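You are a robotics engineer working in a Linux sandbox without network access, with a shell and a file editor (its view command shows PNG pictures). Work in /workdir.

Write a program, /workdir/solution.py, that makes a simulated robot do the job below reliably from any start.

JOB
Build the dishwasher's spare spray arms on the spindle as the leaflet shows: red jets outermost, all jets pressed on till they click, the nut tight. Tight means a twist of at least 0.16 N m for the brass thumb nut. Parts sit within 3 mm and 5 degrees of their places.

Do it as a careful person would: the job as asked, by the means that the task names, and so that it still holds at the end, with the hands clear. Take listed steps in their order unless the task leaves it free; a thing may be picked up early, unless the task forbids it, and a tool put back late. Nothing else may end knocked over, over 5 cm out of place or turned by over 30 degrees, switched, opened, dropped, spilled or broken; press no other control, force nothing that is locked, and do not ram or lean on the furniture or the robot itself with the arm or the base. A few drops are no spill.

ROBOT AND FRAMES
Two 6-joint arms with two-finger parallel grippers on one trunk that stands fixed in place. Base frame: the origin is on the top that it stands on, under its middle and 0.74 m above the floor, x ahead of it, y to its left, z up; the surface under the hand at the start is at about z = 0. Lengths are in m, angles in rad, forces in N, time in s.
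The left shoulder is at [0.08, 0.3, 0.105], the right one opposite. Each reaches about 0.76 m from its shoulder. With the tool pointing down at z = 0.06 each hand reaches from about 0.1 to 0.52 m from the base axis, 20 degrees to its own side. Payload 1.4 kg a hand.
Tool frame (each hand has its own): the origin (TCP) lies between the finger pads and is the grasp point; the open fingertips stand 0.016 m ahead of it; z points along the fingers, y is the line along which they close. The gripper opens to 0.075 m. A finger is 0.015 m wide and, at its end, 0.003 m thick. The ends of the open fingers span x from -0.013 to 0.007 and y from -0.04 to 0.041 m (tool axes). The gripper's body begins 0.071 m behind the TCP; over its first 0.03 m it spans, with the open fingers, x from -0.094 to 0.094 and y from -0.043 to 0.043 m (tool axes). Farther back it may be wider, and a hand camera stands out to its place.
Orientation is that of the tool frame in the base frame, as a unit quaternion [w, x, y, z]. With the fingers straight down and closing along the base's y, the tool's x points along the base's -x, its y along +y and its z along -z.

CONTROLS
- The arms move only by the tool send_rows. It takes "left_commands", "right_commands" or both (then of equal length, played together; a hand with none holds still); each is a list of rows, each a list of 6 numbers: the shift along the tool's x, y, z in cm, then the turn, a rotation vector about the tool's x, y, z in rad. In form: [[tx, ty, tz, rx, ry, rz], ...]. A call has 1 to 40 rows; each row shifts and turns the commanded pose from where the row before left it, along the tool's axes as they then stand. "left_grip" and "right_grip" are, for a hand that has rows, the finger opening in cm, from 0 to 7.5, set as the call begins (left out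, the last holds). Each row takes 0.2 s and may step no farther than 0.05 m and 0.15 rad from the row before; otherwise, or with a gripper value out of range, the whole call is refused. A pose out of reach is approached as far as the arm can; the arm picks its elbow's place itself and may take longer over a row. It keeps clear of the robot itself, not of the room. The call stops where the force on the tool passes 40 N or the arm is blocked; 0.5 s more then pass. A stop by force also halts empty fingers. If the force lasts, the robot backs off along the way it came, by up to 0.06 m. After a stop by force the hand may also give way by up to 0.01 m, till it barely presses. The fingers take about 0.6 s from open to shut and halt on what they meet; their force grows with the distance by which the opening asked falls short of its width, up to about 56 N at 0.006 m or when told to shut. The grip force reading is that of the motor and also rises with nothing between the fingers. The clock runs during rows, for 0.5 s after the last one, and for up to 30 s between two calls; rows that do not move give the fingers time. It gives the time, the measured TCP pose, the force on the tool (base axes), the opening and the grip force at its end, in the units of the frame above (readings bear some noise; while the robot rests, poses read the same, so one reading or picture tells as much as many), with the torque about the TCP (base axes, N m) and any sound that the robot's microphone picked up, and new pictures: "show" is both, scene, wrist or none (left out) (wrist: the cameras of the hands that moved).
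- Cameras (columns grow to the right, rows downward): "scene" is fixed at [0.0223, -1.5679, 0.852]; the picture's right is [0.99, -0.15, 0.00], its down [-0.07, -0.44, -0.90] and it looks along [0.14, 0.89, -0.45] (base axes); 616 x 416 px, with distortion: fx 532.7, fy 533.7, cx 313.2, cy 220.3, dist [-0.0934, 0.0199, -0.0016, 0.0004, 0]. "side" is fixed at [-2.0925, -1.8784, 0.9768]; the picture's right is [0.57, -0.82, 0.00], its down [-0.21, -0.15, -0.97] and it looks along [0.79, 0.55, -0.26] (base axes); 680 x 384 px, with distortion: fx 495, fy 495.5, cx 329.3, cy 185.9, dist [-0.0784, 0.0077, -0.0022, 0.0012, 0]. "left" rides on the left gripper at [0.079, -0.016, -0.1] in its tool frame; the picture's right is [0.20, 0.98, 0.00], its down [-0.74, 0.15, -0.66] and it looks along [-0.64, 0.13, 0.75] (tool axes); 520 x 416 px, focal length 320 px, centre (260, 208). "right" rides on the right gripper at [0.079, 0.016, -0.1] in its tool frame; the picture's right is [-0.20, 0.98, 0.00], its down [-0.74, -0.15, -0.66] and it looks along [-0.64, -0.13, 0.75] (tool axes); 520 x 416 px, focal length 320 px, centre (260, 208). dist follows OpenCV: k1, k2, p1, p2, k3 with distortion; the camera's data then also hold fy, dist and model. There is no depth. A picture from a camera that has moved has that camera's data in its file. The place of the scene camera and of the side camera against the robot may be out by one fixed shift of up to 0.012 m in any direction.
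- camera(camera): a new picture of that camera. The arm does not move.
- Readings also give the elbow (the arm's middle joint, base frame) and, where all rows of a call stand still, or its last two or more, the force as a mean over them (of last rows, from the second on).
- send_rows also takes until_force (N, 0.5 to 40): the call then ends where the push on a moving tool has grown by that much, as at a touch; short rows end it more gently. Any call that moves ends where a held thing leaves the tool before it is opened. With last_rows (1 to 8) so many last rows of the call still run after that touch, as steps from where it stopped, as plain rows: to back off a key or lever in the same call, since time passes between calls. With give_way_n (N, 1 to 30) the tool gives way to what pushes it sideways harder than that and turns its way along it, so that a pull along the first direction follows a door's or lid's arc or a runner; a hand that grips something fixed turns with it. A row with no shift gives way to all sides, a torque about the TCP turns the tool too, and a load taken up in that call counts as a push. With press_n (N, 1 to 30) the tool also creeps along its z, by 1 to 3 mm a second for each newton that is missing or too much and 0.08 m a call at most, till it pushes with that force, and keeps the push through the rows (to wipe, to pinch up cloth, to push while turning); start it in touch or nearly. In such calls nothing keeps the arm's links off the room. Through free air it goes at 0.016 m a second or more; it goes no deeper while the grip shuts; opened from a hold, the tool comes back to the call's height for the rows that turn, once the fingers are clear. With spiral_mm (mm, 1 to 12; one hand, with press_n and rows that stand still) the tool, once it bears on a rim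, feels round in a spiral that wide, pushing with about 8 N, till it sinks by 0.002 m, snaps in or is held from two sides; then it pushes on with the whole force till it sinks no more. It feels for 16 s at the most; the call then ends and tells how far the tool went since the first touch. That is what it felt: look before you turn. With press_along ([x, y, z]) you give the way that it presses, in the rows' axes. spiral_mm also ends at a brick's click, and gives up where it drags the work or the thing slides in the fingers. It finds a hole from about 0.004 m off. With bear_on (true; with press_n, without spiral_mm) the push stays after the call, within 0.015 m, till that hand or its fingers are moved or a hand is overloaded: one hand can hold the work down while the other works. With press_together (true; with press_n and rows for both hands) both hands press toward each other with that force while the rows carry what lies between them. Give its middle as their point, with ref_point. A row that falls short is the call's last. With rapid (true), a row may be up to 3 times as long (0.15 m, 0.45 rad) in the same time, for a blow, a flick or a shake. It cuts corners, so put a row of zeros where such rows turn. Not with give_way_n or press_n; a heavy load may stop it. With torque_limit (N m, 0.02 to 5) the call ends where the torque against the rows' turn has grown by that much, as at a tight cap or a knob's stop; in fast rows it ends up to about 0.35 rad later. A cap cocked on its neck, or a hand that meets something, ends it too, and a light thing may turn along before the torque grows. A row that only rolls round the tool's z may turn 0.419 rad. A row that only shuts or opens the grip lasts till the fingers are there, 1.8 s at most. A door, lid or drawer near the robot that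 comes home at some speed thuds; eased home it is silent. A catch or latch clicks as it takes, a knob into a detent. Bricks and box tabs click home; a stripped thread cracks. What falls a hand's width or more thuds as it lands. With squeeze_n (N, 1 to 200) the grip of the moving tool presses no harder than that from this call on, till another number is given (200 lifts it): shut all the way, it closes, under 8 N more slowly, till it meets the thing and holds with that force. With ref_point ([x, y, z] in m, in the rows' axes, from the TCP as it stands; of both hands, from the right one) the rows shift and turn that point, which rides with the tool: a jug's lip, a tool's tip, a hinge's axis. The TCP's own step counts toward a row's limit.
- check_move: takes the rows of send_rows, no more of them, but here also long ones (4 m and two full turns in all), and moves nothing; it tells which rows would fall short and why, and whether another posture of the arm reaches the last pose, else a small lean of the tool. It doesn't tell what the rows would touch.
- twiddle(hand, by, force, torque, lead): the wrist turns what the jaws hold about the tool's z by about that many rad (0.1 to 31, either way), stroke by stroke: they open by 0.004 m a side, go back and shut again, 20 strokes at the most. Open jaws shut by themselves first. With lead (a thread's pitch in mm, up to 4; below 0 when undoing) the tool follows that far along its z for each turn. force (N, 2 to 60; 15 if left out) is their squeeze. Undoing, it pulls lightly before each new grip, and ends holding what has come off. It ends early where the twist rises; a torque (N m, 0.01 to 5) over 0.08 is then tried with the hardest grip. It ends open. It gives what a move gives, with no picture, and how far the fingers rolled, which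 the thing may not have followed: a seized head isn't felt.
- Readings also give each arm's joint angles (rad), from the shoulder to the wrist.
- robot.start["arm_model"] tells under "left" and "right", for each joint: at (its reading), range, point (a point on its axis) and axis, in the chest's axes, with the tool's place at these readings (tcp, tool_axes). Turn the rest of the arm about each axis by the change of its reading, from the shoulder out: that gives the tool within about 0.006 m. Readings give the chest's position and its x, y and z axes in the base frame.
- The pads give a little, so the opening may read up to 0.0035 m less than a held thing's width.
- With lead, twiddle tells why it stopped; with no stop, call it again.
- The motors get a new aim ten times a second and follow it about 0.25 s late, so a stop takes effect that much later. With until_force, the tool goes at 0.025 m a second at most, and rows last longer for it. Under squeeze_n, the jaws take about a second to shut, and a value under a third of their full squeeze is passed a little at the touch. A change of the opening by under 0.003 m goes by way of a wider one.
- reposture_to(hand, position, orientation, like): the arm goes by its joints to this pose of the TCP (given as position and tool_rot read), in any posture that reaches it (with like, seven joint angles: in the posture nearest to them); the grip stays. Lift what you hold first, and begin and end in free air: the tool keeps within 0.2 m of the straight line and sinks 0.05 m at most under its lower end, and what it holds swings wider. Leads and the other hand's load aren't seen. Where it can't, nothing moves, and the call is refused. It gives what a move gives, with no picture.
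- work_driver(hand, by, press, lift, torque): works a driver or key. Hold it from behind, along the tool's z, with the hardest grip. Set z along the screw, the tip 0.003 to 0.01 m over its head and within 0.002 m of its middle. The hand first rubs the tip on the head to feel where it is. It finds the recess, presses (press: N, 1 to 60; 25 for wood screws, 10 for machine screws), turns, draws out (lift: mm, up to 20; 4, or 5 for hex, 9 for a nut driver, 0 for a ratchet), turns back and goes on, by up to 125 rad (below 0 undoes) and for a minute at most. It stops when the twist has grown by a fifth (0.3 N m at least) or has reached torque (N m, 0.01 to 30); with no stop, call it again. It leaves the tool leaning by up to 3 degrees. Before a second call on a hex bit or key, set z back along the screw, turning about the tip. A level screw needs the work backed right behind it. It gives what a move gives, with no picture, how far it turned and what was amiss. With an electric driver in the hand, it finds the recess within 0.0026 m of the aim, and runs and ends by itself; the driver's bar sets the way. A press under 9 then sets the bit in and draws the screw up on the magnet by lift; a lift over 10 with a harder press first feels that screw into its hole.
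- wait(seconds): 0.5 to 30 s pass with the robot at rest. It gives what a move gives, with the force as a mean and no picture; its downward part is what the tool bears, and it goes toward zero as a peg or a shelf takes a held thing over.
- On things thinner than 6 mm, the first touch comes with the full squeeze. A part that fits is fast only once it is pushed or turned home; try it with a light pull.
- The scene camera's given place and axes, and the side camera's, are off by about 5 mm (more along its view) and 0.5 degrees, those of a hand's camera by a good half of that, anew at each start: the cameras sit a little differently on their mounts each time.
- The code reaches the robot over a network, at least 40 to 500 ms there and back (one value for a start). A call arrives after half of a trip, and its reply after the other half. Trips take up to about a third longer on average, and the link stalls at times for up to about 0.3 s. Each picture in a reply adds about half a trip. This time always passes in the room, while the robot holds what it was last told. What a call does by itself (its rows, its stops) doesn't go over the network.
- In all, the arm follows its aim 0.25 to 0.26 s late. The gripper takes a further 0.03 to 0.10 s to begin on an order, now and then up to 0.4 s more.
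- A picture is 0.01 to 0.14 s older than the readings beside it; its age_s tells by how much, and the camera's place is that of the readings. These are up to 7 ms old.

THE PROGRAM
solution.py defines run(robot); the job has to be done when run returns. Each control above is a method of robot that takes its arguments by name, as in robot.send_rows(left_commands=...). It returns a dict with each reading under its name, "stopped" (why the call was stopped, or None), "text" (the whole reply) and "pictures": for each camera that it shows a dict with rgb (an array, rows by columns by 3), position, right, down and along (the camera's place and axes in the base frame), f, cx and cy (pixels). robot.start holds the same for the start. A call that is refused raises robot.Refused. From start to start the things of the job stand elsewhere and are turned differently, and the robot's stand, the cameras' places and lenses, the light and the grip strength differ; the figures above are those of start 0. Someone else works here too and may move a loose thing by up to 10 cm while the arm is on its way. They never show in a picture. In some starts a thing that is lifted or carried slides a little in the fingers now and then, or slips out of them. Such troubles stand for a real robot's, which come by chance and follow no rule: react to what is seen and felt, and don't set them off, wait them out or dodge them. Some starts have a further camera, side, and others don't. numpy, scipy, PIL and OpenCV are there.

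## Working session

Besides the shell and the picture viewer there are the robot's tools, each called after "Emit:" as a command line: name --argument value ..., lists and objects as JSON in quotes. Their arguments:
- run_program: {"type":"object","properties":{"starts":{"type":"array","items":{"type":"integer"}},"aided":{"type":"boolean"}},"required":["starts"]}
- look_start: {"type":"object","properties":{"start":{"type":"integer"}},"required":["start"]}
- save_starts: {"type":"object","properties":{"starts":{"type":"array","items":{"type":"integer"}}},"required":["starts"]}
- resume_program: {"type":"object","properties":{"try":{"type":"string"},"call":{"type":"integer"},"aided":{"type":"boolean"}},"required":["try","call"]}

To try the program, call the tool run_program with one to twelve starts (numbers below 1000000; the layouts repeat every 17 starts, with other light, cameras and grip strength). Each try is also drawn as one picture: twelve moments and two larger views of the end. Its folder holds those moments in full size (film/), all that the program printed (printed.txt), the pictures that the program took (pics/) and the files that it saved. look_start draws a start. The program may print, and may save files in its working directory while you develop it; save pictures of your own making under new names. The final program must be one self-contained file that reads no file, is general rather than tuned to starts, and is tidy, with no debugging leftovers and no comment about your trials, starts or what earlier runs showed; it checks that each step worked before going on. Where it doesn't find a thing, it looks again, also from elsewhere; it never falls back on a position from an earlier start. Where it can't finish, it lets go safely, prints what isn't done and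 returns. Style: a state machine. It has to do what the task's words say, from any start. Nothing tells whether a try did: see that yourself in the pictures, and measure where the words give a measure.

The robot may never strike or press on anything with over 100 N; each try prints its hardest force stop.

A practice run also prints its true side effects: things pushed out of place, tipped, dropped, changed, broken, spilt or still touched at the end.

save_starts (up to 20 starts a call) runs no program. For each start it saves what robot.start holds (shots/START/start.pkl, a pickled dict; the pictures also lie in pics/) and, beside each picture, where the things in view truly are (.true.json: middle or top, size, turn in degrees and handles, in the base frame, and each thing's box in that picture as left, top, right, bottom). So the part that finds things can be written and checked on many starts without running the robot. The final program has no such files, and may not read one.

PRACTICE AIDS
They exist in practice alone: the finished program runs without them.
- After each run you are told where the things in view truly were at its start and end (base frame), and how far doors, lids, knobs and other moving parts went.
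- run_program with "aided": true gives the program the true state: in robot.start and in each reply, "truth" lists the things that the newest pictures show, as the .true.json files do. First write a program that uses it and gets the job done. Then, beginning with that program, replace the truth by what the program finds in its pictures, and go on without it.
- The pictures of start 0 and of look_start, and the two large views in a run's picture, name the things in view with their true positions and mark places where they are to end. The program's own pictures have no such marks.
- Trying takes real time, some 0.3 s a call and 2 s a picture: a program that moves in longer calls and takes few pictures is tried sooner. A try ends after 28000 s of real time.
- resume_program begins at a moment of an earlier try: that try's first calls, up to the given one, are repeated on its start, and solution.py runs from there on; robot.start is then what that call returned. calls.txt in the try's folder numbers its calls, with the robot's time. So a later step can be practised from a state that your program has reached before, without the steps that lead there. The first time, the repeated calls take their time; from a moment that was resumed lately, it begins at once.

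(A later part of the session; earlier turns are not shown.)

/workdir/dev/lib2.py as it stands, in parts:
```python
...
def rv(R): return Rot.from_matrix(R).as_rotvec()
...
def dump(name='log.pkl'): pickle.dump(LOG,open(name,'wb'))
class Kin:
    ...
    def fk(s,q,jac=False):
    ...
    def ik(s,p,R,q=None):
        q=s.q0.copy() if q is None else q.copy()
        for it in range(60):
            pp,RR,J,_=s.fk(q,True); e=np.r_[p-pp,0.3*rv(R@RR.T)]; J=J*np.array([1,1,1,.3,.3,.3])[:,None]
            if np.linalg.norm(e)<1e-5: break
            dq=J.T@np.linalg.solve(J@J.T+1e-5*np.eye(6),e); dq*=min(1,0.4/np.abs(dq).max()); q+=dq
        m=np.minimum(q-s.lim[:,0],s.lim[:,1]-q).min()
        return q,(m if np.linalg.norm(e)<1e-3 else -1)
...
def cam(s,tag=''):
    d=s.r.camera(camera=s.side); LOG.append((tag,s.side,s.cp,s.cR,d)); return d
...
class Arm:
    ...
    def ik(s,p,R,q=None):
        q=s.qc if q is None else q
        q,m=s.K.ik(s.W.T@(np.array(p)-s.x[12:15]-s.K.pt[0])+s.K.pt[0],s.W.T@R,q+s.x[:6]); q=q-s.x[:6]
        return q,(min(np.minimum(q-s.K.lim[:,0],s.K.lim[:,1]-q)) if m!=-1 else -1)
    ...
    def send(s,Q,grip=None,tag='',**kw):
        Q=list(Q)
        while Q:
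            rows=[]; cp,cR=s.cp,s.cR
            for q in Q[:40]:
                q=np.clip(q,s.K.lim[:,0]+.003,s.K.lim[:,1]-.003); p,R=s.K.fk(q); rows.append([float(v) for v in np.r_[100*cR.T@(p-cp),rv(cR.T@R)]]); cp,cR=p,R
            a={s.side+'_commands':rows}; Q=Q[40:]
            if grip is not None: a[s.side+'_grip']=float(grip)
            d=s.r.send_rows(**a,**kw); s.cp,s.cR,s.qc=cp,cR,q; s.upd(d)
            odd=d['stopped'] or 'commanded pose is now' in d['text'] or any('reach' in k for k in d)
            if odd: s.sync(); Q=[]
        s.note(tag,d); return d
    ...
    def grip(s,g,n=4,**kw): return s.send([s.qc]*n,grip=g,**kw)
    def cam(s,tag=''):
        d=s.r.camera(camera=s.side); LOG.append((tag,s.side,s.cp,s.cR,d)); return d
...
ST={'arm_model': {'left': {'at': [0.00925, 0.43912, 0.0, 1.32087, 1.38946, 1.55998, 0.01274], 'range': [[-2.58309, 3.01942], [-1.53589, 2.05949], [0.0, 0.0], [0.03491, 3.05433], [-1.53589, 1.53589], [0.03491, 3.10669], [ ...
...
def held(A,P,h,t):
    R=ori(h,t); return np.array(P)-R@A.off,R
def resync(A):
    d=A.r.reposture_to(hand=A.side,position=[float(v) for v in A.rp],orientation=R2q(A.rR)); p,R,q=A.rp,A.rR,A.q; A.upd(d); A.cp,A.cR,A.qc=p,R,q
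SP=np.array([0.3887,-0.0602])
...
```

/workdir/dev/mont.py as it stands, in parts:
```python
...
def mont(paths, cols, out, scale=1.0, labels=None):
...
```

Emit:
resume_program --try "runs/019_start9" --call 232 --aided true

```text
start 9: the program crashed; ended at 554 s after 28 calls; force stops 0; side effects: none; picture: runs/020_start9/film.png
truly, at the start (base frame, m): slide ring middle [0.454, 0.255, 0.008], turned 77.0 degrees; wide wash arm middle [0.14, 0.075, 0.013], turned -96.0 degrees; spacer bush middle [0.503, -0.366, 0.011], turned 35.0 degrees; thin rinse arm middle [0.508, -0.31, 0.013], turned -177.0 degrees; brass thumb nut middle [0.297, -0.047, 0.011], turned -104.0 degrees; wash jet middle [0.317, 0.088, 0.011], turned -45.0 degrees; wash jet middle [0.505, 0.083, 0.011], turned 117.0 degrees; wash jet middle [0.527, 0.22, 0.01], turned 12.0 degrees; wash jet middle [0.507, -0.084, 0.011], turned -112.0 degrees; drive jet middle [0.382, 0.014, 0.011], turned 24.0 degrees; drive jet middle [0.5, -0.126, 0.011], turned 40.0 degrees; rinse jet middle [0.367, -0.237, 0.011], turned 134.0 degrees; rinse jet middle [0.34, -0.171, 0.011], turned -174.0 degrees; rinse jet middle [0.231, -0.303, 0.011], turned 158.0 degrees; rinse jet middle [0.169, -0.264, 0.008], turned -123.0 degrees; push pin middle [0.409, 0.385, 0.024], turned -90.0 degrees
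truly, at the end (base frame, m): wide wash arm middle [0.389, -0.06, 0.051], turned -91.0 degrees; spacer bush middle [0.389, -0.06, 0.072], turned 72.0 degrees; thin rinse arm middle [0.389, -0.06, 0.09], turned 180.0 degrees; brass thumb nut middle [0.389, -0.06, 0.112], turned 67.0 degrees; wash jet middle [0.39, -0.005, 0.064], turned -46.0 degrees; wash jet middle [0.505, 0.083, 0.011], turned 117.0 degrees; wash jet middle [0.511, 0.222, 0.011], turned 16.0 degrees; wash jet middle [0.507, -0.084, 0.011], turned -112.0 degrees; drive jet middle [0.382, 0.014, 0.011], turned 24.0 degrees; drive jet middle [0.5, -0.126, 0.011], turned 40.0 degrees; rinse jet middle [0.367, -0.237, 0.011], turned 134.0 degrees; rinse jet middle [0.34, -0.171, 0.011], turned -174.0 degrees; rinse jet middle [0.231, -0.303, 0.011], turned 158.0 degrees; rinse jet middle [0.169, -0.264, 0.008], turned -123.0 degrees; push pin middle [0.309, 0.385, 0.024], turned -90.0 degrees; push pin middle [0.259, 0.385, 0.024], turned -90.0 degrees
2377 -66.5821 125.3423] lag [  2.  13. -22.  16.  -7.   2.] F [-5.6 -2.7  0.3] T [ 0.02 -0.08  0.01] w 0.0318 stop None 
turn r t=524.9 p [385.7002 -60.3013 124.9909] lag [  8.  17. -32.  30.  22.  23.] F [-6.7 -5.6  0.7] T [ 0.08 -0.02  0.08] w 0.0317 stop None 
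      nut at [  0.4  -0.4 104.2] heading lag [0.023 0.002 0.017]
    truth [([0.389, -0.06, 0.051], -91.0, 0), ([0.389, -0.06, 0.09], 180.0, 0), ([0.389, -0.06, 0.113], -100.0, 0)] 
      nut at [  2.4  -2.7 105.8] heading lag [ 0.001 -0.012 -0.019]
shut r t=533.3 p [390.4041 -66.6807 127.6719] lag [  6.  18. -23.  14.  -4.   4.] F [-4.8 -3.4  0.3] T [-0.02 -0.06  0.01] w 0.0316 stop None 
turn r t=538.5 p [385.8365 -60.86   126.9597] lag [ 10.  23. -32.  30.  26.  27.] F [-6.9 -4.3 -0.3] T [0.01 0.   0.11] w 0.0317 stop None 
      nut at [  0.6  -0.9 106.2] heading lag [ 0.028 -0.001  0.019]
    truth [([0.389, -0.06, 0.051], -91.0, 0), ([0.389, -0.06, 0.09], 180.0, 0), ([0.389, -0.06, 0.113], 164.0, 0)] 
      nut at [  1.6  -3.  107.2] heading lag [ 0.002 -0.015 -0.027]
shut r t=546.8 p [389.5984 -67.1465 127.9051] lag [ 10.  22. -27.  16.  -8.   3.] F [-6.2 -5.3 -0.2] T [ 0.01 -0.01 -0.06] w 0.0313 stop None 
turn r t=551.9 p [385.7625 -61.0786 127.1369] lag [ 11.  31. -44.  41.  28.  32.] F [-6.2 -4.   0.4] T [-0.12  0.05  0.11] w 0.0314 stop None 
      nut at [  0.6  -1.  106.4] heading lag [ 0.032 -0.006  0.024]
    truth [([0.389, -0.06, 0.051], -91.0, 0), ([0.389, -0.06, 0.09], 180.0, 0), ([0.389, -0.06, 0.112], 67.0, 0)] 
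Traceback (most recent call last):
  File "solution.py", line 187, in run
    P=np.array([*SP,z]); at=turn(A,P+corr,h,h0,t,step=0.14); corr+=0.6*(P-at)
                            ~~~~^^^^^^^^^^^^^^^^^^^^^^^^^^^
  File "solution.py", line 179, in turn
    d=A.send(Q+[Q[-1]],**kw); at=A.p+A.R@A.off; print('      nut at',np.round(1000*(at-[*SP,0]),1),'heading lag',np.round(rv(A.R@ori(h1,t).T),3)); return at
  File "solution.py", line 112, in send
    d=s.r.send_rows(**a,**kw); s.cp,s.cR,s.qc=cp,cR,q; s.upd(d)
Refused: row 1 steps farther than a row can; nothing moved
```

```bash
cd /workdir; cat runs/020_start9/printed.txt | cut -c1-220 | head -60; tail -32 runs/020_start9/calls.txt | cut -c1-200; ls runs/020_start9 runs/020_start9/pics
```

```text
      nut at [ -2.    0.7 110. ] heading lag [-0.002 -0.018 -0.007]
shut r t=492.8 p [389.1627 -64.0082 130.7003] lag [ -3.  20. -16.  18. -15.  -6.] F [-5.9 -2.4 -0.3] T [-0.04 -0.13 -0.04] w 0.0315 stop None 
turn r t=498.4 p [385.5746 -59.6857 130.046 ] lag [  4.  21. -21.  22.  12.  19.] F [-6.3 -5.6  0.1] T [ 0.09 -0.02  0.06] w 0.0307 stop None 
      nut at [  0.5   0.1 109.3] heading lag [ 0.019 -0.009  0.017]
    truth [([0.389, -0.06, 0.051], -91.0, 0), ([0.389, -0.06, 0.09], 180.0, 0), ([0.389, -0.06, 0.114], 89.0, 0)] 
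      nut at [  0.9  -0.9 104. ] heading lag [-0.    -0.013 -0.017]
shut r t=506.5 p [390.0645 -65.4593 125.6897] lag [ -1.  16. -20.  17. -10.  -4.] F [-7.5 -4.5  0.5] T [-0.01 -0.09 -0.04] w 0.0316 stop None 
turn r t=511.8 p [386.0382 -60.4213 125.3891] lag [  6.  16. -30.  29.  17.  23.] F [-6.2 -5.  -0.7] T [-0.06  0.    0.07] w 0.0311 stop None 
      nut at [  0.8  -0.7 104.6] heading lag [ 0.018 -0.001  0.018]
    truth [([0.389, -0.06, 0.051], -91.0, 0), ([0.389, -0.06, 0.09], 180.0, 0), ([0.389, -0.06, 0.113], -5.0, 0)] 
      nut at [  0.5  -2.9 103.6] heading lag [-0.007 -0.008 -0.016]
shut r t=519.7 p [390.2377 -66.5821 125.3423] lag [  2.  13. -22.  16.  -7.   2.] F [-5.6 -2.7  0.3] T [ 0.02 -0.08  0.01] w 0.0318 stop None 
turn r t=524.9 p [385.7002 -60.3013 124.9909] lag [  8.  17. -32.  30.  22.  23.] F [-6.7 -5.6  0.7] T [ 0.08 -0.02  0.08] w 0.0317 stop None 
      nut at [  0.4  -0.4 104.2] heading lag [0.023 0.002 0.017]
    truth [([0.389, -0.06, 0.051], -91.0, 0), ([0.389, -0.06, 0.09], 180.0, 0), ([0.389, -0.06, 0.113], -100.0, 0)] 
      nut at [  2.4  -2.7 105.8] heading lag [ 0.001 -0.012 -0.019]
shut r t=533.3 p [390.4041 -66.6807 127.6719] lag [  6.  18. -23.  14.  -4.   4.] F [-4.8 -3.4  0.3] T [-0.02 -0.06  0.01] w 0.0316 stop None 
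turn r t=538.5 p [385.8365 -60.86   126.9597] lag [ 10.  23. -32.  30.  26.  27.] F [-6.9 -4.3 -0.3] T [0.01 0.   0.11] w 0.0317 stop None 
      nut at [  0.6  -0.9 106.2] heading lag [ 0.028 -0.001  0.019]
    truth [([0.389, -0.06, 0.051], -91.0, 0), ([0.389, -0.06, 0.09], 180.0, 0), ([0.389, -0.06, 0.113], 164.0, 0)] 
      nut at [  1.6  -3.  107.2] heading lag [ 0.002 -0.015 -0.027]
shut r t=546.8 p [389.5984 -67.1465 127.9051] lag [ 10.  22. -27.  16.  -8.   3.] F [-6.2 -5.3 -0.2] T [ 0.01 -0.01 -0.06] w 0.0313 stop None 
turn r t=551.9 p [385.7625 -61.0786 127.1369] lag [ 11.  31. -44.  41.  28.  32.] F [-6.2 -4.   0.4] T [-0.12  0.05  0.11] w 0.0314 stop None 
      nut at [  0.6  -1.  106.4] heading lag [ 0.032 -0.006  0.024]
    truth [([0.389, -0.06, 0.051], -91.0, 0), ([0.389, -0.06, 0.09], 180.0, 0), ([0.389, -0.06, 0.112], 67.0, 0)] 
Traceback (most recent call last):
  File "solution.py", line 187, in run
    P=np.array([*SP,z]); at=turn(A,P+corr,h,h0,t,step=0.14); corr+=0.6*(P-at)
                            ~~~~^^^^^^^^^^^^^^^^^^^^^^^^^^^
  File "solution.py", line 179, in turn
    d=A.send(Q+[Q[-1]],**kw); at=A.p+A.R@A.off; print('      nut at',np.round(1000*(at-[*SP,0]),1),'heading lag',np.round(rv(A.R@ori(h1,t).T),3)); return at
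  File "solution.py", line 112, in send
    d=s.r.send_rows(**a,**kw); s.cp,s.cR,s.qc=cp,cR,q; s.upd(d)
Refused: row 1 steps farther than a row can; nothing moved
228 478.1 s send_rows
229 478.4 s camera
230 482.3 s send_rows
231 482.6 s camera
232 483.7 s send_rows
233 484.7 s reposture_to
234 486.4 s send_rows
235 489.8 s send_rows
236 492.8 s send_rows
237 498.4 s send_rows
238 498.6 s camera
239 500.2 s send_rows
240 503.8 s send_rows
241 506.5 s send_rows
242 511.8 s send_rows
243 512.0 s camera
244 513.4 s send_rows
245 517.0 s send_rows
246 519.7 s send_rows
247 524.9 s send_rows
248 525.1 s camera
249 526.7 s send_rows
250 530.4 s send_rows
251 533.3 s send_rows
252 538.5 s send_rows
253 538.8 s camera
254 540.4 s send_rows
255 544.0 s send_rows
256 546.8 s send_rows
257 551.9 s send_rows
258 552.1 s camera
259 553.8 s send_rows
runs/020_start9:
calls.txt
film
film.png
log.pkl
pics
printed.txt
solution.py

runs/020_start9/pics:
287_right.json
287_right.png
292_right.json
292_right.png
298_right.json
298_right.png
303_right.json
303_right.png
309_right.json
309_right.png
```

```bash
cd /workdir; python - <<'E'
import re
for f in ('dev/lib1.py','dev/lib2.py'):
    s=open(f).read()
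    old="""        Q=list(Q)
        while Q:"""
    new="""        Q0=list(Q); Q=[]; ql=s.qc
        for q in Q0:
            (p0,R0),(p1,R1)=s.K.fk(ql),s.K.fk(q); n=int(max(1,np.ceil(np.linalg.norm(p1-p0)/0.045),np.ceil(np.linalg.norm(rv(R0.T@R1))/0.145)))
            Q+=[ql+(q-ql)*i/n for i in range(1,n+1)]; ql=q
        while Q:"""
    assert old in s; open(f,'w').write(s.replace(old,new))
E
cat dev/lib2.py > solution.py; cat >> solution.py <<'E'
def tr(A,name):
    c=A.cam('t'); print('    truth',[(t['centre'][2],t['yaw'],t['tilt']) for t in c['truth'] if t['name'] in name],c.get('heard') or '')
def path(A,P,h0,h1,t,step):
    n=int(np.ceil(abs(h1-h0)/step)); Q=[]; q=A.qc
    for h in np.linspace(h0,h1,n+1)[1:]:
        q,m=A.ik(*held(A,P,h,t),q); Q.append(q)
    return Q
def heading(A): return np.arctan2(-A.R[0,1],A.R[1,1])
def where(A): return A.p+A.R@A.off
def run(robot):
    R=Arm(robot,'right',9,ST); A=R; A.off=np.array([0.0017,0,0.021])
    names=['brass thumb nut','thin rinse arm','wide wash arm']; h0,h1,t=1.45,-0.25,0.25
    try:
        resync(R); z=0.1045; corr=np.zeros(3); h=heading(A)
        for k in range(20):
            P=np.array([*SP,z]); A.send([A.qc]*3+path(A,P+corr,h,h0,t,0.14),grip=4.6); at=where(A); corr+=0.4*(P-at)
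            a=heading(A); Q=path(A,P,h0,h1,t,0.12)
            d=A.send([A.qc]*5+Q,grip=0,squeeze_n=12,torque_limit=0.1); h=heading(A); z-=0.00125*(a-h)/6.283
            print(k,'t',d['clock'],'start',np.round(1000*(at-P),1),'end',np.round(1000*(where(A)-P),1),'turn',round(np.degrees(a-h)),'T',A.T,'lag',np.round(1000*(A.qc-A.q)),d['stopped']); tr(A,names)
            if A.d['stopped']: print(A.d['text']); break
    finally: dump()
E
```

```text
(no output)
```

Emit:
resume_program --try "runs/020_start9" --call 258 --aided true

```text
start 9: the program ran to its end; ended at 754 s after 55 calls; force stops 0; side effects: sa nut is still touched; picture: runs/021_start9/film.png
truly, at the start (base frame, m): slide ring middle [0.454, 0.255, 0.008], turned 77.0 degrees; wide wash arm middle [0.14, 0.075, 0.013], turned -96.0 degrees; spacer bush middle [0.503, -0.366, 0.011], turned 35.0 degrees; thin rinse arm middle [0.508, -0.31, 0.013], turned -177.0 degrees; brass thumb nut middle [0.297, -0.047, 0.011], turned -104.0 degrees; wash jet middle [0.317, 0.088, 0.011], turned -45.0 degrees; wash jet middle [0.505, 0.083, 0.011], turned 117.0 degrees; wash jet middle [0.527, 0.22, 0.01], turned 12.0 degrees; wash jet middle [0.507, -0.084, 0.011], turned -112.0 degrees; drive jet middle [0.382, 0.014, 0.011], turned 24.0 degrees; drive jet middle [0.5, -0.126, 0.011], turned 40.0 degrees; rinse jet middle [0.367, -0.237, 0.011], turned 134.0 degrees; rinse jet middle [0.34, -0.171, 0.011], turned -174.0 degrees; rinse jet middle [0.231, -0.303, 0.011], turned 158.0 degrees; rinse jet middle [0.169, -0.264, 0.008], turned -123.0 degrees; push pin middle [0.409, 0.385, 0.024], turned -90.0 degrees
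truly, at the end (base frame, m): wide wash arm middle [0.389, -0.06, 0.051], turned -91.0 degrees; spacer bush middle [0.389, -0.06, 0.072], turned 72.0 degrees; thin rinse arm middle [0.389, -0.06, 0.09], turned 180.0 degrees; brass thumb nut middle [0.389, -0.06, 0.107], turned -121.0 degrees; wash jet middle [0.39, -0.005, 0.064], turned -46.0 degrees; wash jet middle [0.505, 0.083, 0.011], turned 117.0 degrees; wash jet middle [0.511, 0.222, 0.011], turned 16.0 degrees; wash jet middle [0.507, -0.084, 0.011], turned -112.0 degrees; drive jet middle [0.382, 0.014, 0.011], turned 24.0 degrees; drive jet middle [0.5, -0.126, 0.011], turned 40.0 degrees; rinse jet middle [0.367, -0.237, 0.011], turned 134.0 degrees; rinse jet middle [0.34, -0.171, 0.011], turned -174.0 degrees; rinse jet middle [0.231, -0.303, 0.011], turned 158.0 degrees; rinse jet middle [0.169, -0.264, 0.008], turned -123.0 degrees; push pin middle [0.309, 0.385, 0.024], turned -90.0 degrees; push pin middle [0.259, 0.385, 0.024], turned -90.0 degrees
] turn 93 T [-0.03  0.03  0.1 ] lag [-2.  3. -5. 14. -1. 32.] None
    truth [(0.051, -91.0, 0), (0.09, 180.0, 0), (0.109, 104.0, 0)] 
11 t 688.7 start [-1.   3.1  0.6] end [1.8 1.  0.6] turn 94 T [0.   0.03 0.08] lag [-4. -3.  6.  5. -8. 28.] None
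    truth [(0.051, -91.0, 0), (0.09, 180.0, 0), (0.108, 5.0, 0)] 
12 t 699.7 start [-1.1  1.9 -0.6] end [2.3 0.7 0.1] turn 94 T [0.07 0.03 0.09] lag [-3. -6.  8.  5. -7. 29.] None
    truth [(0.051, -91.0, 0), (0.09, 180.0, 0), (0.108, -89.0, 0)] 
13 t 710.8 start [-1.1  1.6 -0.9] end [ 0.6  0.7 -1. ] turn 94 T [ 0.11 -0.03  0.08] lag [ -2. -13.  15.  -5.   0.  29.] None
    truth [(0.051, -91.0, 0), (0.09, 180.0, 0), (0.108, 178.0, 0)] 
14 t 722.7 start [-0.   2.2  0.1] end [ 0.9  1.  -0. ] turn 94 T [ 0.01 -0.01  0.06] lag [-4. -8. 10. -1. -6. 27.] None
    truth [(0.051, -91.0, 0), (0.09, 180.0, 0), (0.107, 83.0, 0)] 
15 t 733.7 start [-0.7  1.3 -0.6] end [ 0.7  0.8 -0.6] turn 94 T [0.   0.05 0.12] lag [ -3. -12.  16.  -6.  -4.  27.] None
    truth [(0.051, -91.0, 0), (0.09, 180.0, 0), (0.107, -14.0, 0)] 
16 t 744.8 start [-0.5  1.8 -0.3] end [ 0.8  1.2 -0. ] turn 94 T [0.   0.02 0.15] lag [ -5. -13.  18.  -6.  -5.  30.] None
    truth [(0.051, -91.0, 0), (0.09, 180.0, 0), (0.107, -112.0, 0)] 
17 t 753.2 start [-0.3  1.   0.3] end [1.  1.6 0.3] turn 9 T [ 0.   -0.02 -0.27] lag [0. 0. 0. 0. 0. 0.] stopped in row 8 (right hand): the torque grew by the amount asked; the commanded pose is now the measured one
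    truth [(0.051, -91.0, 0), (0.09, 180.0, 0), (0.107, -121.0, 0)] 
clock: 753.2
left_position: [0.2994, 0.3014, 0.1314]
left_tool_rot: [0.064, 0.006, 0.998, 0.002]
left_contact_force: [0.7, -0.8, 0.1]
left_wrist_torque: [-0.01, 0.01, 0.02]
left_width: 0.0747
left_gripper_force: 0.1
left_joint angles: [-0.002, -0.075, 0.0, 1.857, 1.23, 1.573, -0.014]
left_elbow: [0.0603, 0.2977, 0.3693]
right_position: [0.3873, -0.0707, 0.1197]
right_tool_rot: [0.064, -0.569, 0.816, 0.074]
right_contact_force: [0.3, 0.9, -0.1]
right_wrist_torque: [0.0, -0.02, -0.27]
right_width: 0.0305
right_gripper_force: 13.6
right_joint angles: [0.611, 0.532, 0.0, 1.152, 1.326, 1.422, -0.597]
right_elbow: [0.1832, -0.2115, 0.3339]
right joints allow a turn about the tool's z of: [2.793, -1.396]
chest position: [-0.0001, -0.0, 0.1048]
chest axes: [[1.0, 0.0, 0.0], [0.0, 1.0, 0.0], [0.0, 0.0, 1.0]]
head pan, tilt: [-0.023, 1.014]
stopped in row 8 (right hand): the torque grew by the amount asked; the commanded pose is now the measured one
```

```bash
cd /workdir; tail -6 runs/021_start9/calls.txt; grep -v truth runs/021_start9/printed.txt | head -12 | cut -c1-200
cat dev/lib2.py > solution.py; cat >> solution.py <<'E'
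def tr(A,name):
    c=A.cam('t'); print('    truth',[(t['centre'][2],t['yaw'],t['tilt']) for t in c['truth'] if t['name'] in name],c.get('heard') or '')
def path(A,P,h0,h1,t,step):
    n=int(np.ceil(abs(h1-h0)/step)); Q=[]; q=A.qc
    for h in np.linspace(h0,h1,n+1)[1:]:
        q,m=A.ik(*held(A,P,h,t),q); Q.append(q)
    return Q
def heading(A): return np.arctan2(-A.R[0,1],A.R[1,1])
def where(A): return A.p+A.R@A.off
def run(robot):
    R=Arm(robot,'right',9,ST); A=R; A.off=np.array([0.0017,0,0.021])
    names=['brass thumb nut','thin rinse arm','wide wash arm']; h0,h1,t=1.45,-0.25,0.25
    try:
        resync(R); P=np.array([*SP,0.0995]); h=heading(A)
        for sq in (6,12,20,35,200):
            A.send([A.qc]*3+path(A,P,h,h0-.3,t,0.14)+[],grip=4.6); h=h0-.3
            A.grip(0,7,squeeze_n=sq); print('sq',sq,A.d['right_gripper_force'],A.w,A.T); a=heading(A)
            for k in range(7):
                Q=path(A,P,h,h-0.06,t,0.03); h-=0.06; d=A.send(Q+[Q[-1]]*2); c=A.cam()
                print('  turn',round(np.degrees(a-heading(A)),1),'T',A.T[2],'lag',np.round(1000*(A.qc-A.q))[5],d.get('heard'),[x['yaw'] for x in c['truth'] if x['name'] in names])
    finally: dump()
E
```

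```text
308 738.2 s send_rows
309 744.8 s send_rows
310 745.0 s camera
311 749.5 s send_rows
312 753.2 s send_rows
313 753.4 s camera
0 t 564.9 start [ 1.5 -1.2  2.2] end [-1.1  1.1  1.8] turn 95 T [-0.02  0.03  0.07] lag [  2.  22. -27.  25.  17.  33.] None
1 t 576.5 start [-0.4  0.3 -0.8] end [1.3 0.5 1.7] turn 94 T [ 0.04 -0.03  0.11] lag [ 0.  9. -6. 12.  1. 16.] None
2 t 587.9 start [-0.5 -0.  -3.1] end [-0.1  0.9 -1.1] turn 93 T [0.11 0.01 0.09] lag [  1.   5. -11.  15.   9.  34.] None
3 t 599.0 start [0.5 0.8 0.1] end [ 1.   0.3 -0.4] turn 94 T [-0.01 -0.05  0.09] lag [  2.  11. -19.  22.   8.  22.] None
4 t 610.1 start [-0.3  1.5  0.1] end [1.5 0.7 2.2] turn 93 T [0.11 0.01 0.09] lag [ 1.  6. -1. 10.  6. 35.] None
5 t 621.3 start [-0.8  1.4 -2.3] end [ 1.2  0.7 -0.4] turn 94 T [-0.02  0.01  0.08] lag [ -0.   9. -15.  21.   2.  26.] None
6 t 632.8 start [0.2 1.7 1.4] end [1.6 0.1 1.3] turn 94 T [-0.07 -0.01  0.11] lag [-0.  5. -2.  9. -1. 19.] None
7 t 644.0 start [-0.4  2.2 -0.3] end [1.9 0.6 0.1] turn 93 T [-0.09  0.03  0.11] lag [-1.  1. -2. 12. -2. 32.] None
8 t 655.3 start [-0.1  2.  -1.5] end [ 2.3  0.9 -0.5] turn 93 T [ 0.04 -0.03  0.07] lag [-1.  2. -6. 18. -2. 33.] None
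9 t 666.4 start [ 0.2  2.7 -1.3] end [ 2.3  0.7 -1.4] turn 94 T [-0.07  0.01  0.09] lag [-3. -1. -4. 15. -7. 29.] None
10 t 677.4 start [-0.2  2.2  0.1] end [ 1.6  1.  -0. ] turn 93 T [-0.03  0.03  0.1 ] lag [-2.  3. -5. 14. -1. 32.] None
11 t 688.7 start [-1.   3.1  0.6] end [1.8 1.  0.6] turn 94 T [0.   0.03 0.08] lag [-4. -3.  6.  5. -8. 28.] None
```

Emit:
resume_program --try "runs/021_start9" --call 310 --aided true

```text
start 9: the program ran to its end; ended at 847 s after 81 calls; force stops 0; side effects: sa nut is still touched; picture: runs/022_start9/film.png
truly, at the start (base frame, m): slide ring middle [0.454, 0.255, 0.008], turned 77.0 degrees; wide wash arm middle [0.14, 0.075, 0.013], turned -96.0 degrees; spacer bush middle [0.503, -0.366, 0.011], turned 35.0 degrees; thin rinse arm middle [0.508, -0.31, 0.013], turned -177.0 degrees; brass thumb nut middle [0.297, -0.047, 0.011], turned -104.0 degrees; wash jet middle [0.317, 0.088, 0.011], turned -45.0 degrees; wash jet middle [0.505, 0.083, 0.011], turned 117.0 degrees; wash jet middle [0.527, 0.22, 0.01], turned 12.0 degrees; wash jet middle [0.507, -0.084, 0.011], turned -112.0 degrees; drive jet middle [0.382, 0.014, 0.011], turned 24.0 degrees; drive jet middle [0.5, -0.126, 0.011], turned 40.0 degrees; rinse jet middle [0.367, -0.237, 0.011], turned 134.0 degrees; rinse jet middle [0.34, -0.171, 0.011], turned -174.0 degrees; rinse jet middle [0.231, -0.303, 0.011], turned 158.0 degrees; rinse jet middle [0.169, -0.264, 0.008], turned -123.0 degrees; push pin middle [0.409, 0.385, 0.024], turned -90.0 degrees
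truly, at the end (base frame, m): wide wash arm middle [0.389, -0.06, 0.051], turned -91.0 degrees; spacer bush middle [0.389, -0.06, 0.072], turned 71.0 degrees; thin rinse arm middle [0.389, -0.06, 0.09], turned 157.0 degrees; brass thumb nut middle [0.389, -0.06, 0.107], turned -137.0 degrees; wash jet middle [0.39, -0.005, 0.064], turned -46.0 degrees; wash jet middle [0.505, 0.083, 0.011], turned 117.0 degrees; wash jet middle [0.511, 0.222, 0.011], turned 16.0 degrees; wash jet middle [0.507, -0.084, 0.011], turned -112.0 degrees; drive jet middle [0.382, 0.014, 0.011], turned 24.0 degrees; drive jet middle [0.5, -0.126, 0.011], turned 40.0 degrees; rinse jet middle [0.367, -0.237, 0.011], turned 134.0 degrees; rinse jet middle [0.34, -0.171, 0.011], turned -174.0 degrees; rinse jet middle [0.231, -0.303, 0.011], turned 158.0 degrees; rinse jet middle [0.169, -0.264, 0.008], turned -123.0 degrees; push pin middle [0.309, 0.385, 0.024], turned -90.0 degrees; push pin middle [0.259, 0.385, 0.024], turned -90.0 degrees
sq 6 10.0 0.0318 [-0.04 -0.08 -0.1 ]
  turn 1.5 T 0.15 lag 23.0 None [-91.0, 178.0, -91.0]
  turn 5.1 T 0.08 lag 19.0 None [-91.0, 174.0, -95.0]
  turn 8.9 T 0.08 lag 14.0 None [-91.0, 171.0, -98.0]
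  turn 12.1 T 0.08 lag 17.0 None [-91.0, 168.0, -102.0]
  turn 15.8 T 0.08 lag 15.0 None [-91.0, 164.0, -105.0]
  turn 19.0 T 0.1 lag 18.0 None [-91.0, 161.0, -108.0]
  turn 22.2 T 0.18 lag 21.0 None [-91.0, 157.0, -112.0]
sq 12 14.1 0.0315 [ 0.    0.01 -0.06]
  turn 1.4 T 0.14 lag 23.0 None [-91.0, 157.0, -113.0]
  turn 4.9 T 0.2 lag 22.0 None [-91.0, 157.0, -115.0]
  turn 8.5 T 0.15 lag 20.0 None [-91.0, 157.0, -115.0]
  turn 12.1 T 0.11 lag 17.0 None [-91.0, 157.0, -115.0]
  turn 15.2 T 0.19 lag 21.0 None [-91.0, 157.0, -115.0]
  turn 18.6 T 0.24 lag 22.0 None [-91.0, 157.0, -118.0]
  turn 21.8 T 0.22 lag 28.0 None [-91.0, 157.0, -120.0]
sq 20 19.7 0.0314 [-0.01 -0.11 -0.04]
  turn 0.9 T 0.28 lag 33.0 None [-91.0, 157.0, -121.0]
  turn 4.2 T 0.29 lag 34.0 None [-91.0, 157.0, -124.0]
  turn 7.7 T 0.27 lag 35.0 None [-91.0, 157.0, -124.0]
  turn 11.6 T 0.2 lag 25.0 None [-91.0, 157.0, -124.0]
  turn 15.3 T 0.18 lag 22.0 None [-91.0, 157.0, -124.0]
  turn 18.9 T 0.11 lag 19.0 None [-91.0, 157.0, -124.0]
  turn 22.3 T 0.14 lag 21.0 None [-91.0, 157.0, -124.0]
sq 35 30.7 0.0307 [ 0.04 -0.03 -0.03]
  turn 0.4 T 0.26 lag 39.0 None [-91.0, 157.0, -124.0]
  turn 3.7 T 0.32 lag 41.0 None [-91.0, 157.0, -128.0]
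  turn 7.2 T 0.34 lag 39.0 None [-91.0, 157.0, -131.0]
  turn 10.4 T 0.39 lag 43.0 None [-91.0, 157.0, -134.0]
  turn 13.3 T 0.46 lag 53.0 None [-91.0, 157.0, -137.0]
  turn 17.4 T 0.38 lag 41.0 None [-91.0, 157.0, -137.0]
  turn 20.9 T 0.35 lag 41.0 None [-91.0, 157.0, -137.0]
sq 200 52.4 0.0307 [ 0.04 -0.01 -0.07]
  turn -0.0 T 0.41 lag 44.0 None [-91.0, 157.0, -137.0]
  turn 4.2 T 0.26 lag 30.0 None [-91.0, 157.0, -137.0]
  turn 6.6 T 0.41 lag 49.0 None [-91.0, 157.0, -137.0]
  turn 8.7 T 0.68 lag 71.0 None [-91.0, 157.0, -137.0]
  turn 10.4 T 0.99 lag 98.0 None [-91.0, 157.0, -137.0]
  turn 14.1 T 0.97 lag 94.0 None [-91.0, 157.0, -137.0]
  turn 18.3 T 0.81 lag 82.0 None [-91.0, 157.0, -137.0]
```

View /workdir/runs/022_start9/film.png

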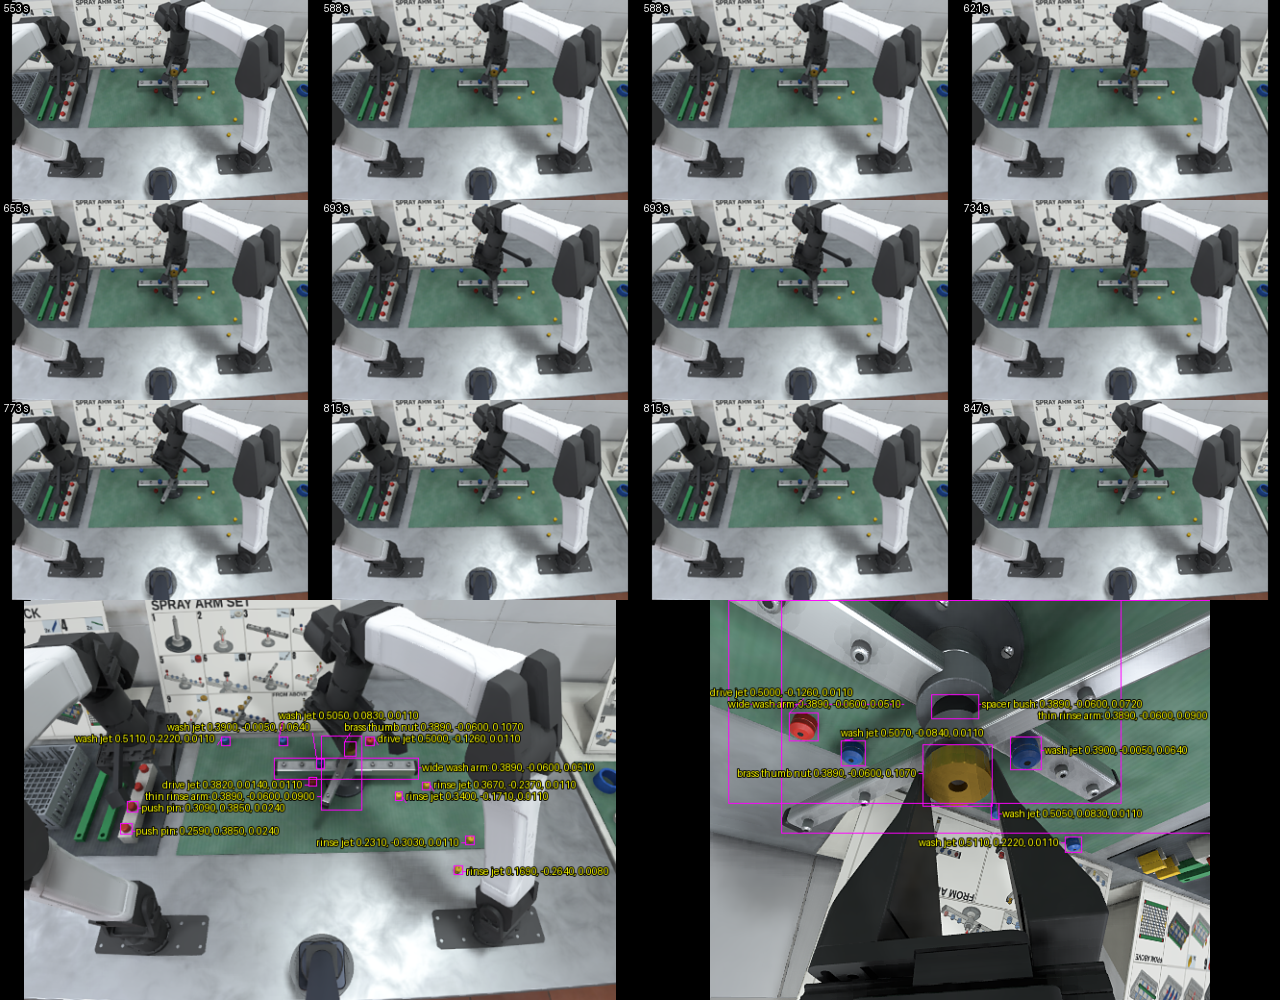

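```bash
cd /workdir
cat dev/cal3.py dev/views.py dev/cal1.py; cat shots/0/pics/000_right.true.json | head -60
```

```text
import sys; sys.path.insert(0,'dev')
from lib0 import *
from scipy.optimize import least_squares
np.set_printoptions(precision=2,suppress=True,linewidth=250)
BL=np.radians([.2,.05,.03,.06,.12,.07])
def skew(a): return np.array([[0,-a[2],a[1]],[a[2],0,-a[0]],[-a[1],a[0],0]])
def fkv(K,Q):
    R=np.broadcast_to(np.eye(3),(len(Q),3,3)); t=np.zeros((len(Q),3))
    for i in range(6):
        S=skew(K.ax[i]); a=(Q[:,i]-K.q0[i])[:,None,None]; Ri=np.eye(3)+np.sin(a)*S+(1-np.cos(a))*(S@S)
        t=t+np.einsum('nij,nj->ni',R,K.pt[i]-Ri@K.pt[i]); R=R@Ri
    return R@K.p0+t,R@K.R0
def tool(K,x,Q,E):
    p,R=fkv(K,Q+x[:6]-x[18:24]*np.tanh(E/0.005)); W=Rot.from_rotvec(x[15:18]).as_matrix()
    return (p-K.pt[0])@W.T+K.pt[0]+x[12:15],W@R
def camera(K,c,Rc,x,Q,E):
    p,R=tool(K,x,Q,E); return p+R@(c+x[6:9]),R@Rc@Rot.from_rotvec(x[9:12]).as_matrix()
SIG=np.r_[np.radians([.5,1.2,1.2,5,1.2,3]),[.004]*3,np.radians([.35]*3),[.02,.005,.005],np.radians([1,1,.5]),np.radians([.1]*6)]
X0=np.r_[np.zeros(18),BL]
if __name__=='__main__':
  out={}
  for s in (9,16,4):
    st,P,names,obs=pickle.load(open(f'runs/007_start{s}/obs.pkl','rb'))
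    for side in ('left','right'):
        K=kin(st,side); c,Rc=camtool(st,side)
        Q=[];E=[];UV=[];NM=[]
        for v,(sd,d,o,cp,cR) in enumerate(obs):
            if sd!=side or not o: continue
            q0=np.array(d[side+'_joint angles'])[K.idx]
            q,_=K.ik(np.array(d[side+'_position']),q2R(d[side+'_tool_rot']),q0); qc,_=K.ik(cp,cR,q0)
            for n,uv in o: Q.append(q);E.append(qc-q);UV.append(uv);NM.append([n!=m for m in names])
        Q,E,UV,NM=map(np.array,(Q,E,UV,NM))
        def proj(x,PP):
            p,R=camera(K,c,Rc,x,Q,E); X=np.einsum('nkj,nji->nki',PP-p[:,None],R)
            return X[...,:2]/X[...,2:]*319.7+[259.5,207.5]
        x=X0.copy()
        for gate in (90,50,25,12,8,4):
            D=np.linalg.norm(proj(x,P[None])-UV[:,None],axis=2)+1e3*NM; J=D.argmin(1); ok=D.min(1)<gate
            res=lambda x: np.r_[(proj(x,P[J][:,None])[:,0]-UV)[ok].ravel(),(x-X0)/SIG*0.5]
            r=least_squares(res,x,loss='soft_l1',f_scale=gate/8,max_nfev=30,x_scale=SIG); x=r.x
        print(s,side,ok.sum(),len(ok),np.median(np.abs(r.fun[:-24])).round(2),'off',np.degrees(x[:6]),'cam',x[6:9]*1e3,np.degrees(x[9:12]),'base',x[12:15]*1e3,np.degrees(x[15:18]),'bl',np.degrees(x[18:]))
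        out[s,side]=x
  pickle.dump(out,open('dev/cal.pkl','wb'))
import sys; sys.path.insert(0,'dev')
from cal3 import *
import cv2
CAL=pickle.load(open('dev/cal.pkl','rb'))
def views(run):
    s=int(run.split('start')[1]); st=pickle.load(open(f'shots/{s}/start.pkl','rb')); L=pickle.load(open(run+'/log.pkl','rb')); out=[]; last={}
    for tag,side,cp,cR,d in L:
        if side+'_position' in d: last[side]=d
        if side in d.get('pictures',{}) and side in last:
            r=last[side]; K=kin(st,side); c,Rc=camtool(st,side); q0=np.array(r[side+'_joint angles'])[K.idx]
            pic=d['pictures'][side]; U,_,Vt=np.linalg.svd(np.array([pic['right'],pic['down'],pic['along']]).T@Rc.T); Rt=U@Vt; q,_=K.ik(np.array(pic['position'])-Rt@c,Rt,q0); qc,_=K.ik(cp,cR,q0)
            p,R=camera(K,c,Rc,CAL[s,side],q[None],(qc-q)[None]); out.append((d['pictures'][side]['rgb'],p[0],R[0],side,tag))
    return out
def proj(v,P):
    X=(np.asarray(P)-v[1])@v[2]; return X[...,:2]/X[...,2:]*319.7+[259.5,207.5]
def back(v,uv,z):
    r=v[2]@np.r_[(np.array(uv)-[259.5,207.5])/319.7,1]; return v[1]+r*(z-v[1][2])/r[2]
def tri(obs):
    A=0;b=0
    for v,uv in obs:
        r=v[2]@np.r_[(np.array(uv)-[259.5,207.5])/319.7,1]; r/=np.linalg.norm(r); M=np.eye(3)-np.outer(r,r); A=A+M; b=b+M@v[1]
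    P=np.linalg.solve(A,b); return P,[np.round(proj(v,P)-uv,1) for v,uv in obs]
def circ(c,r,n=60):
    a=np.linspace(0,2*np.pi,n,endpoint=False); return np.array(c)+r*np.c_[np.cos(a),np.sin(a),0*a]
def crop(v,uv,half,k,pts=()):
    M=np.array([[k,0,k*(half-uv[0])],[0,k,k*(half-uv[1])]],float); im=cv2.warpAffine(v[0],M,(2*half*k,2*half*k),flags=cv2.INTER_CUBIC)
    for P in pts:
        for u in np.atleast_2d(proj(v,P))@M[:,:2].T+M[:,2]: cv2.circle(im,(int(round(u[0])),int(round(u[1]))),1,(255,0,255),-1)
    return im
import sys; sys.path.insert(0,'dev')
from lib0 import *
import cv2
from scipy import ndimage as ndi
from scipy.optimize import least_squares
np.set_printoptions(precision=2,suppress=True,linewidth=200)
def blobs(pic):
    rgb=pic['rgb']; Rc=np.array([pic['right'],pic['down'],pic['along']])
    f=rgb.astype(np.float32)+4; r,g,b=f[...,0],f[...,1],f[...,2]
    out=[]
    for name,m,ch,D in (('wash jet',(b>1.3*g)&(b>1.8*r),b,.018),('drive jet',(r>1.6*g)&(r>1.6*b),r,.018),('rinse jet',(g>1.8*b)&(r>g*1.0)&(r<1.6*g),r,.014)):
        m=ndi.binary_fill_holes(ndi.binary_closing(m,iterations=1))
        n,lab,st,cen=cv2.connectedComponentsWithStats(m.astype(np.uint8))
        for i in range(1,n):
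            x,y,w,h,a=st[i]
            if a<80 or x<2 or y<2 or x+w>518 or y+h>414: continue
            ray=Rc.T@np.r_[(cen[i]-[260,208])/320,1]
            if ray[2]>-0.3: continue
            Z=(0.011-pic['position'][2])/ray[2]; ex=(D*320/Z)**2*np.linalg.norm(ray)
            if not 0.6<a/ex<1.5: continue
            X=Rc@(Z*ray+[0,0,0.008]); pr=X[:2]/X[2]*320+[260,208]
            s=D*0.22*320/Z/2.8
            dog=cv2.GaussianBlur(ch,(0,0),s*1.8+.5)-cv2.GaussianBlur(ch,(0,0),s)
            yy,xx=np.mgrid[:416,:520]; vv=np.where(np.hypot(xx-pr[0],yy-pr[1])<0.22*np.sqrt(a),dog,-99); k=np.unravel_index(vv.argmax(),vv.shape)
            w3=dog[k[0]-1:k[0]+2,k[1]-1:k[1]+2]
            if w3.max()>w3[1,1] or w3[1,1]<0.06*ch[k]: continue
            c=np.array([k[1]+0.5*(w3[1,0]-w3[1,2])/(w3[1,0]+w3[1,2]-2*w3[1,1]),k[0]+0.5*(w3[0,1]-w3[2,1])/(w3[0,1]+w3[2,1]-2*w3[1,1])])
            out.append((name,c))
    return out
if __name__=='__main__':
  for run in sys.argv[1:]:
    s=int(run.split('start')[1]); st=pickle.load(open(f'shots/{s}/start.pkl','rb'))
    L=pickle.load(open(run+'/log.pkl','rb')); T={}
    for l in L:
        for t in l[4].get('truth',[]):
            if 'jet' in t['name'] and t['tilt']==0: T[(t['name'],)+tuple(t['centre'][:2])]=t
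    T=list(T.values()); P=np.array([t['centre'][:2]+[t['foot_top_z'][1]] for t in T])
    obs=[(l[1],{k:v for k,v in l[4].items() if k!='pictures'},blobs(l[4]['pictures'][l[1]]),l[2],l[3]) for l in L if l[0]=='cal']
    print(run,len(T),sum(len(o[2]) for o in obs))
    pickle.dump((st,P,[t['name'] for t in T],obs),open(run+'/obs.pkl','wb'))
{"time_s": 0.0, "things": [{"name": "slide ring", "centre": [0.399, 0.206, 0.008], "size": [0.034, 0.034, 0.009], "yaw": -128.0, "tilt": 0, "foot_top_z": [0.003, 0.012]}, {"name": "wide wash arm", "centre": [0.215, 0.001, 0.016], "size": [0.304, 0.044, 0.026], "yaw": 159.0, "tilt": 0, "foot_top_z": [0.003, 0.029]}, {"name": "spacer bush", "centre": [0.489, -0.436, 0.008], "size": [0.026, 0.026, 0.016], "yaw": 86.0, "tilt": 0, "foot_top_z": [0.0, 0.016], "box": [104, 199, 139, 232]}, {"name": "thin rinse arm", "centre": [0.17, -0.227, 0.013], "size": [0.264, 0.032, 0.02], "yaw": -94.0, "tilt": 0, "foot_top_z": [0.003, 0.023]}, {"name": "brass thumb nut", "centre": [0.356, -0.238, 0.011], "size": [0.032, 0.032, 0.015], "yaw": 13.0, "tilt": 0, "foot_top_z": [0.003, 0.018], "box": [314, 0, 362, 14]}, {"name": "wash jet", "centre": [0.301, 0.184, 0.011], "size": [0.018, 0.018, 0.015], "yaw": 164.0, "tilt": 0, "foot_top_z": [0.003, 0.018]}, {"name": "wash jet", "centre": [0.439, 0.008, 0.011], "size": [0.018, 0.018, 0.015], "yaw": -169.0, "tilt": 0, "foot_top_z": [0.003, 0.018]}, {"name": "wash jet", "centre": [0.426, -0.176, 0.011], "size": [0.018, 0.018, 0.015], "yaw": 172.0, "tilt": 0, "foot_top_z": [0.003, 0.018], "box": [422, 61, 460, 95]}, {"name": "drive jet", "centre": [0.472, 0.143, 0.011], "size": [0.018, 0.018, 0.015], "yaw": 143.0, "tilt": 0, "foot_top_z": [0.003, 0.018]}, {"name": "drive jet", "centre": [0.421, -0.125, 0.011],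 "size": [0.018, 0.018, 0.015], "yaw": -151.0, "tilt": 0, "foot_top_z": [0.003, 0.018], "box": [506, 37, 520, 68]}, {"name": "rinse jet", "centre": [0.299, -0.452, 0.011], "size": [0.014, 0.014, 0.015], "yaw": 18.0, "tilt": 0, "foot_top_z": [0.003, 0.018]}, {"name": "rinse jet", "centre": [0.331, -0.417, 0.011], "size": [0.014, 0.014, 0.015], "yaw": 180.0, "tilt": 0, "foot_top_z": [0.003, 0.018], "box": [0, 0, 27, 28]}, {"name": "rinse jet", "centre": [0.282, -0.39, 0.011], "size": [0.014, 0.014, 0.015], "yaw": -10.0, "tilt": 0, "foot_top_z": [0.003, 0.018]}, {"name": "rack tag", "centre": [0.424, 0.303, 0.02], "size": [0.01, 0.03, 0.025], "yaw": -90.0, "tilt": 0, "foot_top_z": [0.007, 0.032]}, {"name": "push pin", "centre": [0.359, 0.335, 0.024], "size": [0.018, 0.018, 0.037], "yaw": -90.0, "tilt": 0, "foot_top_z": [0.005, 0.042]}, {"name": "rack tag", "centre": [0.424, 0.345, 0.02], "size": [0.01, 0.03, 0.025], "yaw": -90.0, "tilt": 0, "foot_top_z": [0.007, 0.032]}]}
```

```bash
cd /workdir; cat dev/mont.py; python - <<'E'
import sys; sys.path.insert(0,'dev')
import pickle,numpy as np,cv2
from mont import mont
ims=[];lab=[]
for s in range(17):
    st=pickle.load(open(f'shots/{s}/start.pkl','rb'))
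    for k in ('left','right'): ims.append(st['pictures'][k]['rgb'][::-1,::-1].copy()); lab.append(f'{s}{k[0]}')
mont(ims,6,'pics/m.png',0.6,lab)
ims=[];lab=[]
for s in range(17):
    st=pickle.load(open(f'shots/{s}/start.pkl','rb')); ims.append(cv2.resize(st['pictures']['scene']['rgb'],(616,416))); lab.append(str(s))
mont(ims,4,'pics/m2.png',0.75,lab)
E
```

```text
import sys, numpy as np
from PIL import Image, ImageDraw
def mont(paths, cols, out, scale=1.0, labels=None):
    ims=[Image.open(p).convert('RGB') if isinstance(p,str) else Image.fromarray(p) for p in paths]
    ims=[i.resize((int(i.width*scale),int(i.height*scale)),Image.LANCZOS) for i in ims]
    w=max(i.width for i in ims); h=max(i.height for i in ims)
    rows=(len(ims)+cols-1)//cols
    M=Image.new('RGB',(w*cols,h*rows))
    for k,i in enumerate(ims):
        d=ImageDraw.Draw(i)
        d.text((3,3),str(labels[k]) if labels else (paths[k][-34:] if isinstance(paths[k],str) else str(k)),fill=(255,255,0))
        M.paste(i,((k%cols)*w,(k//cols)*h))
    M.save(out)
if __name__=='__main__':
    mont(sys.argv[4:],int(sys.argv[2]),sys.argv[1],float(sys.argv[3]))
```

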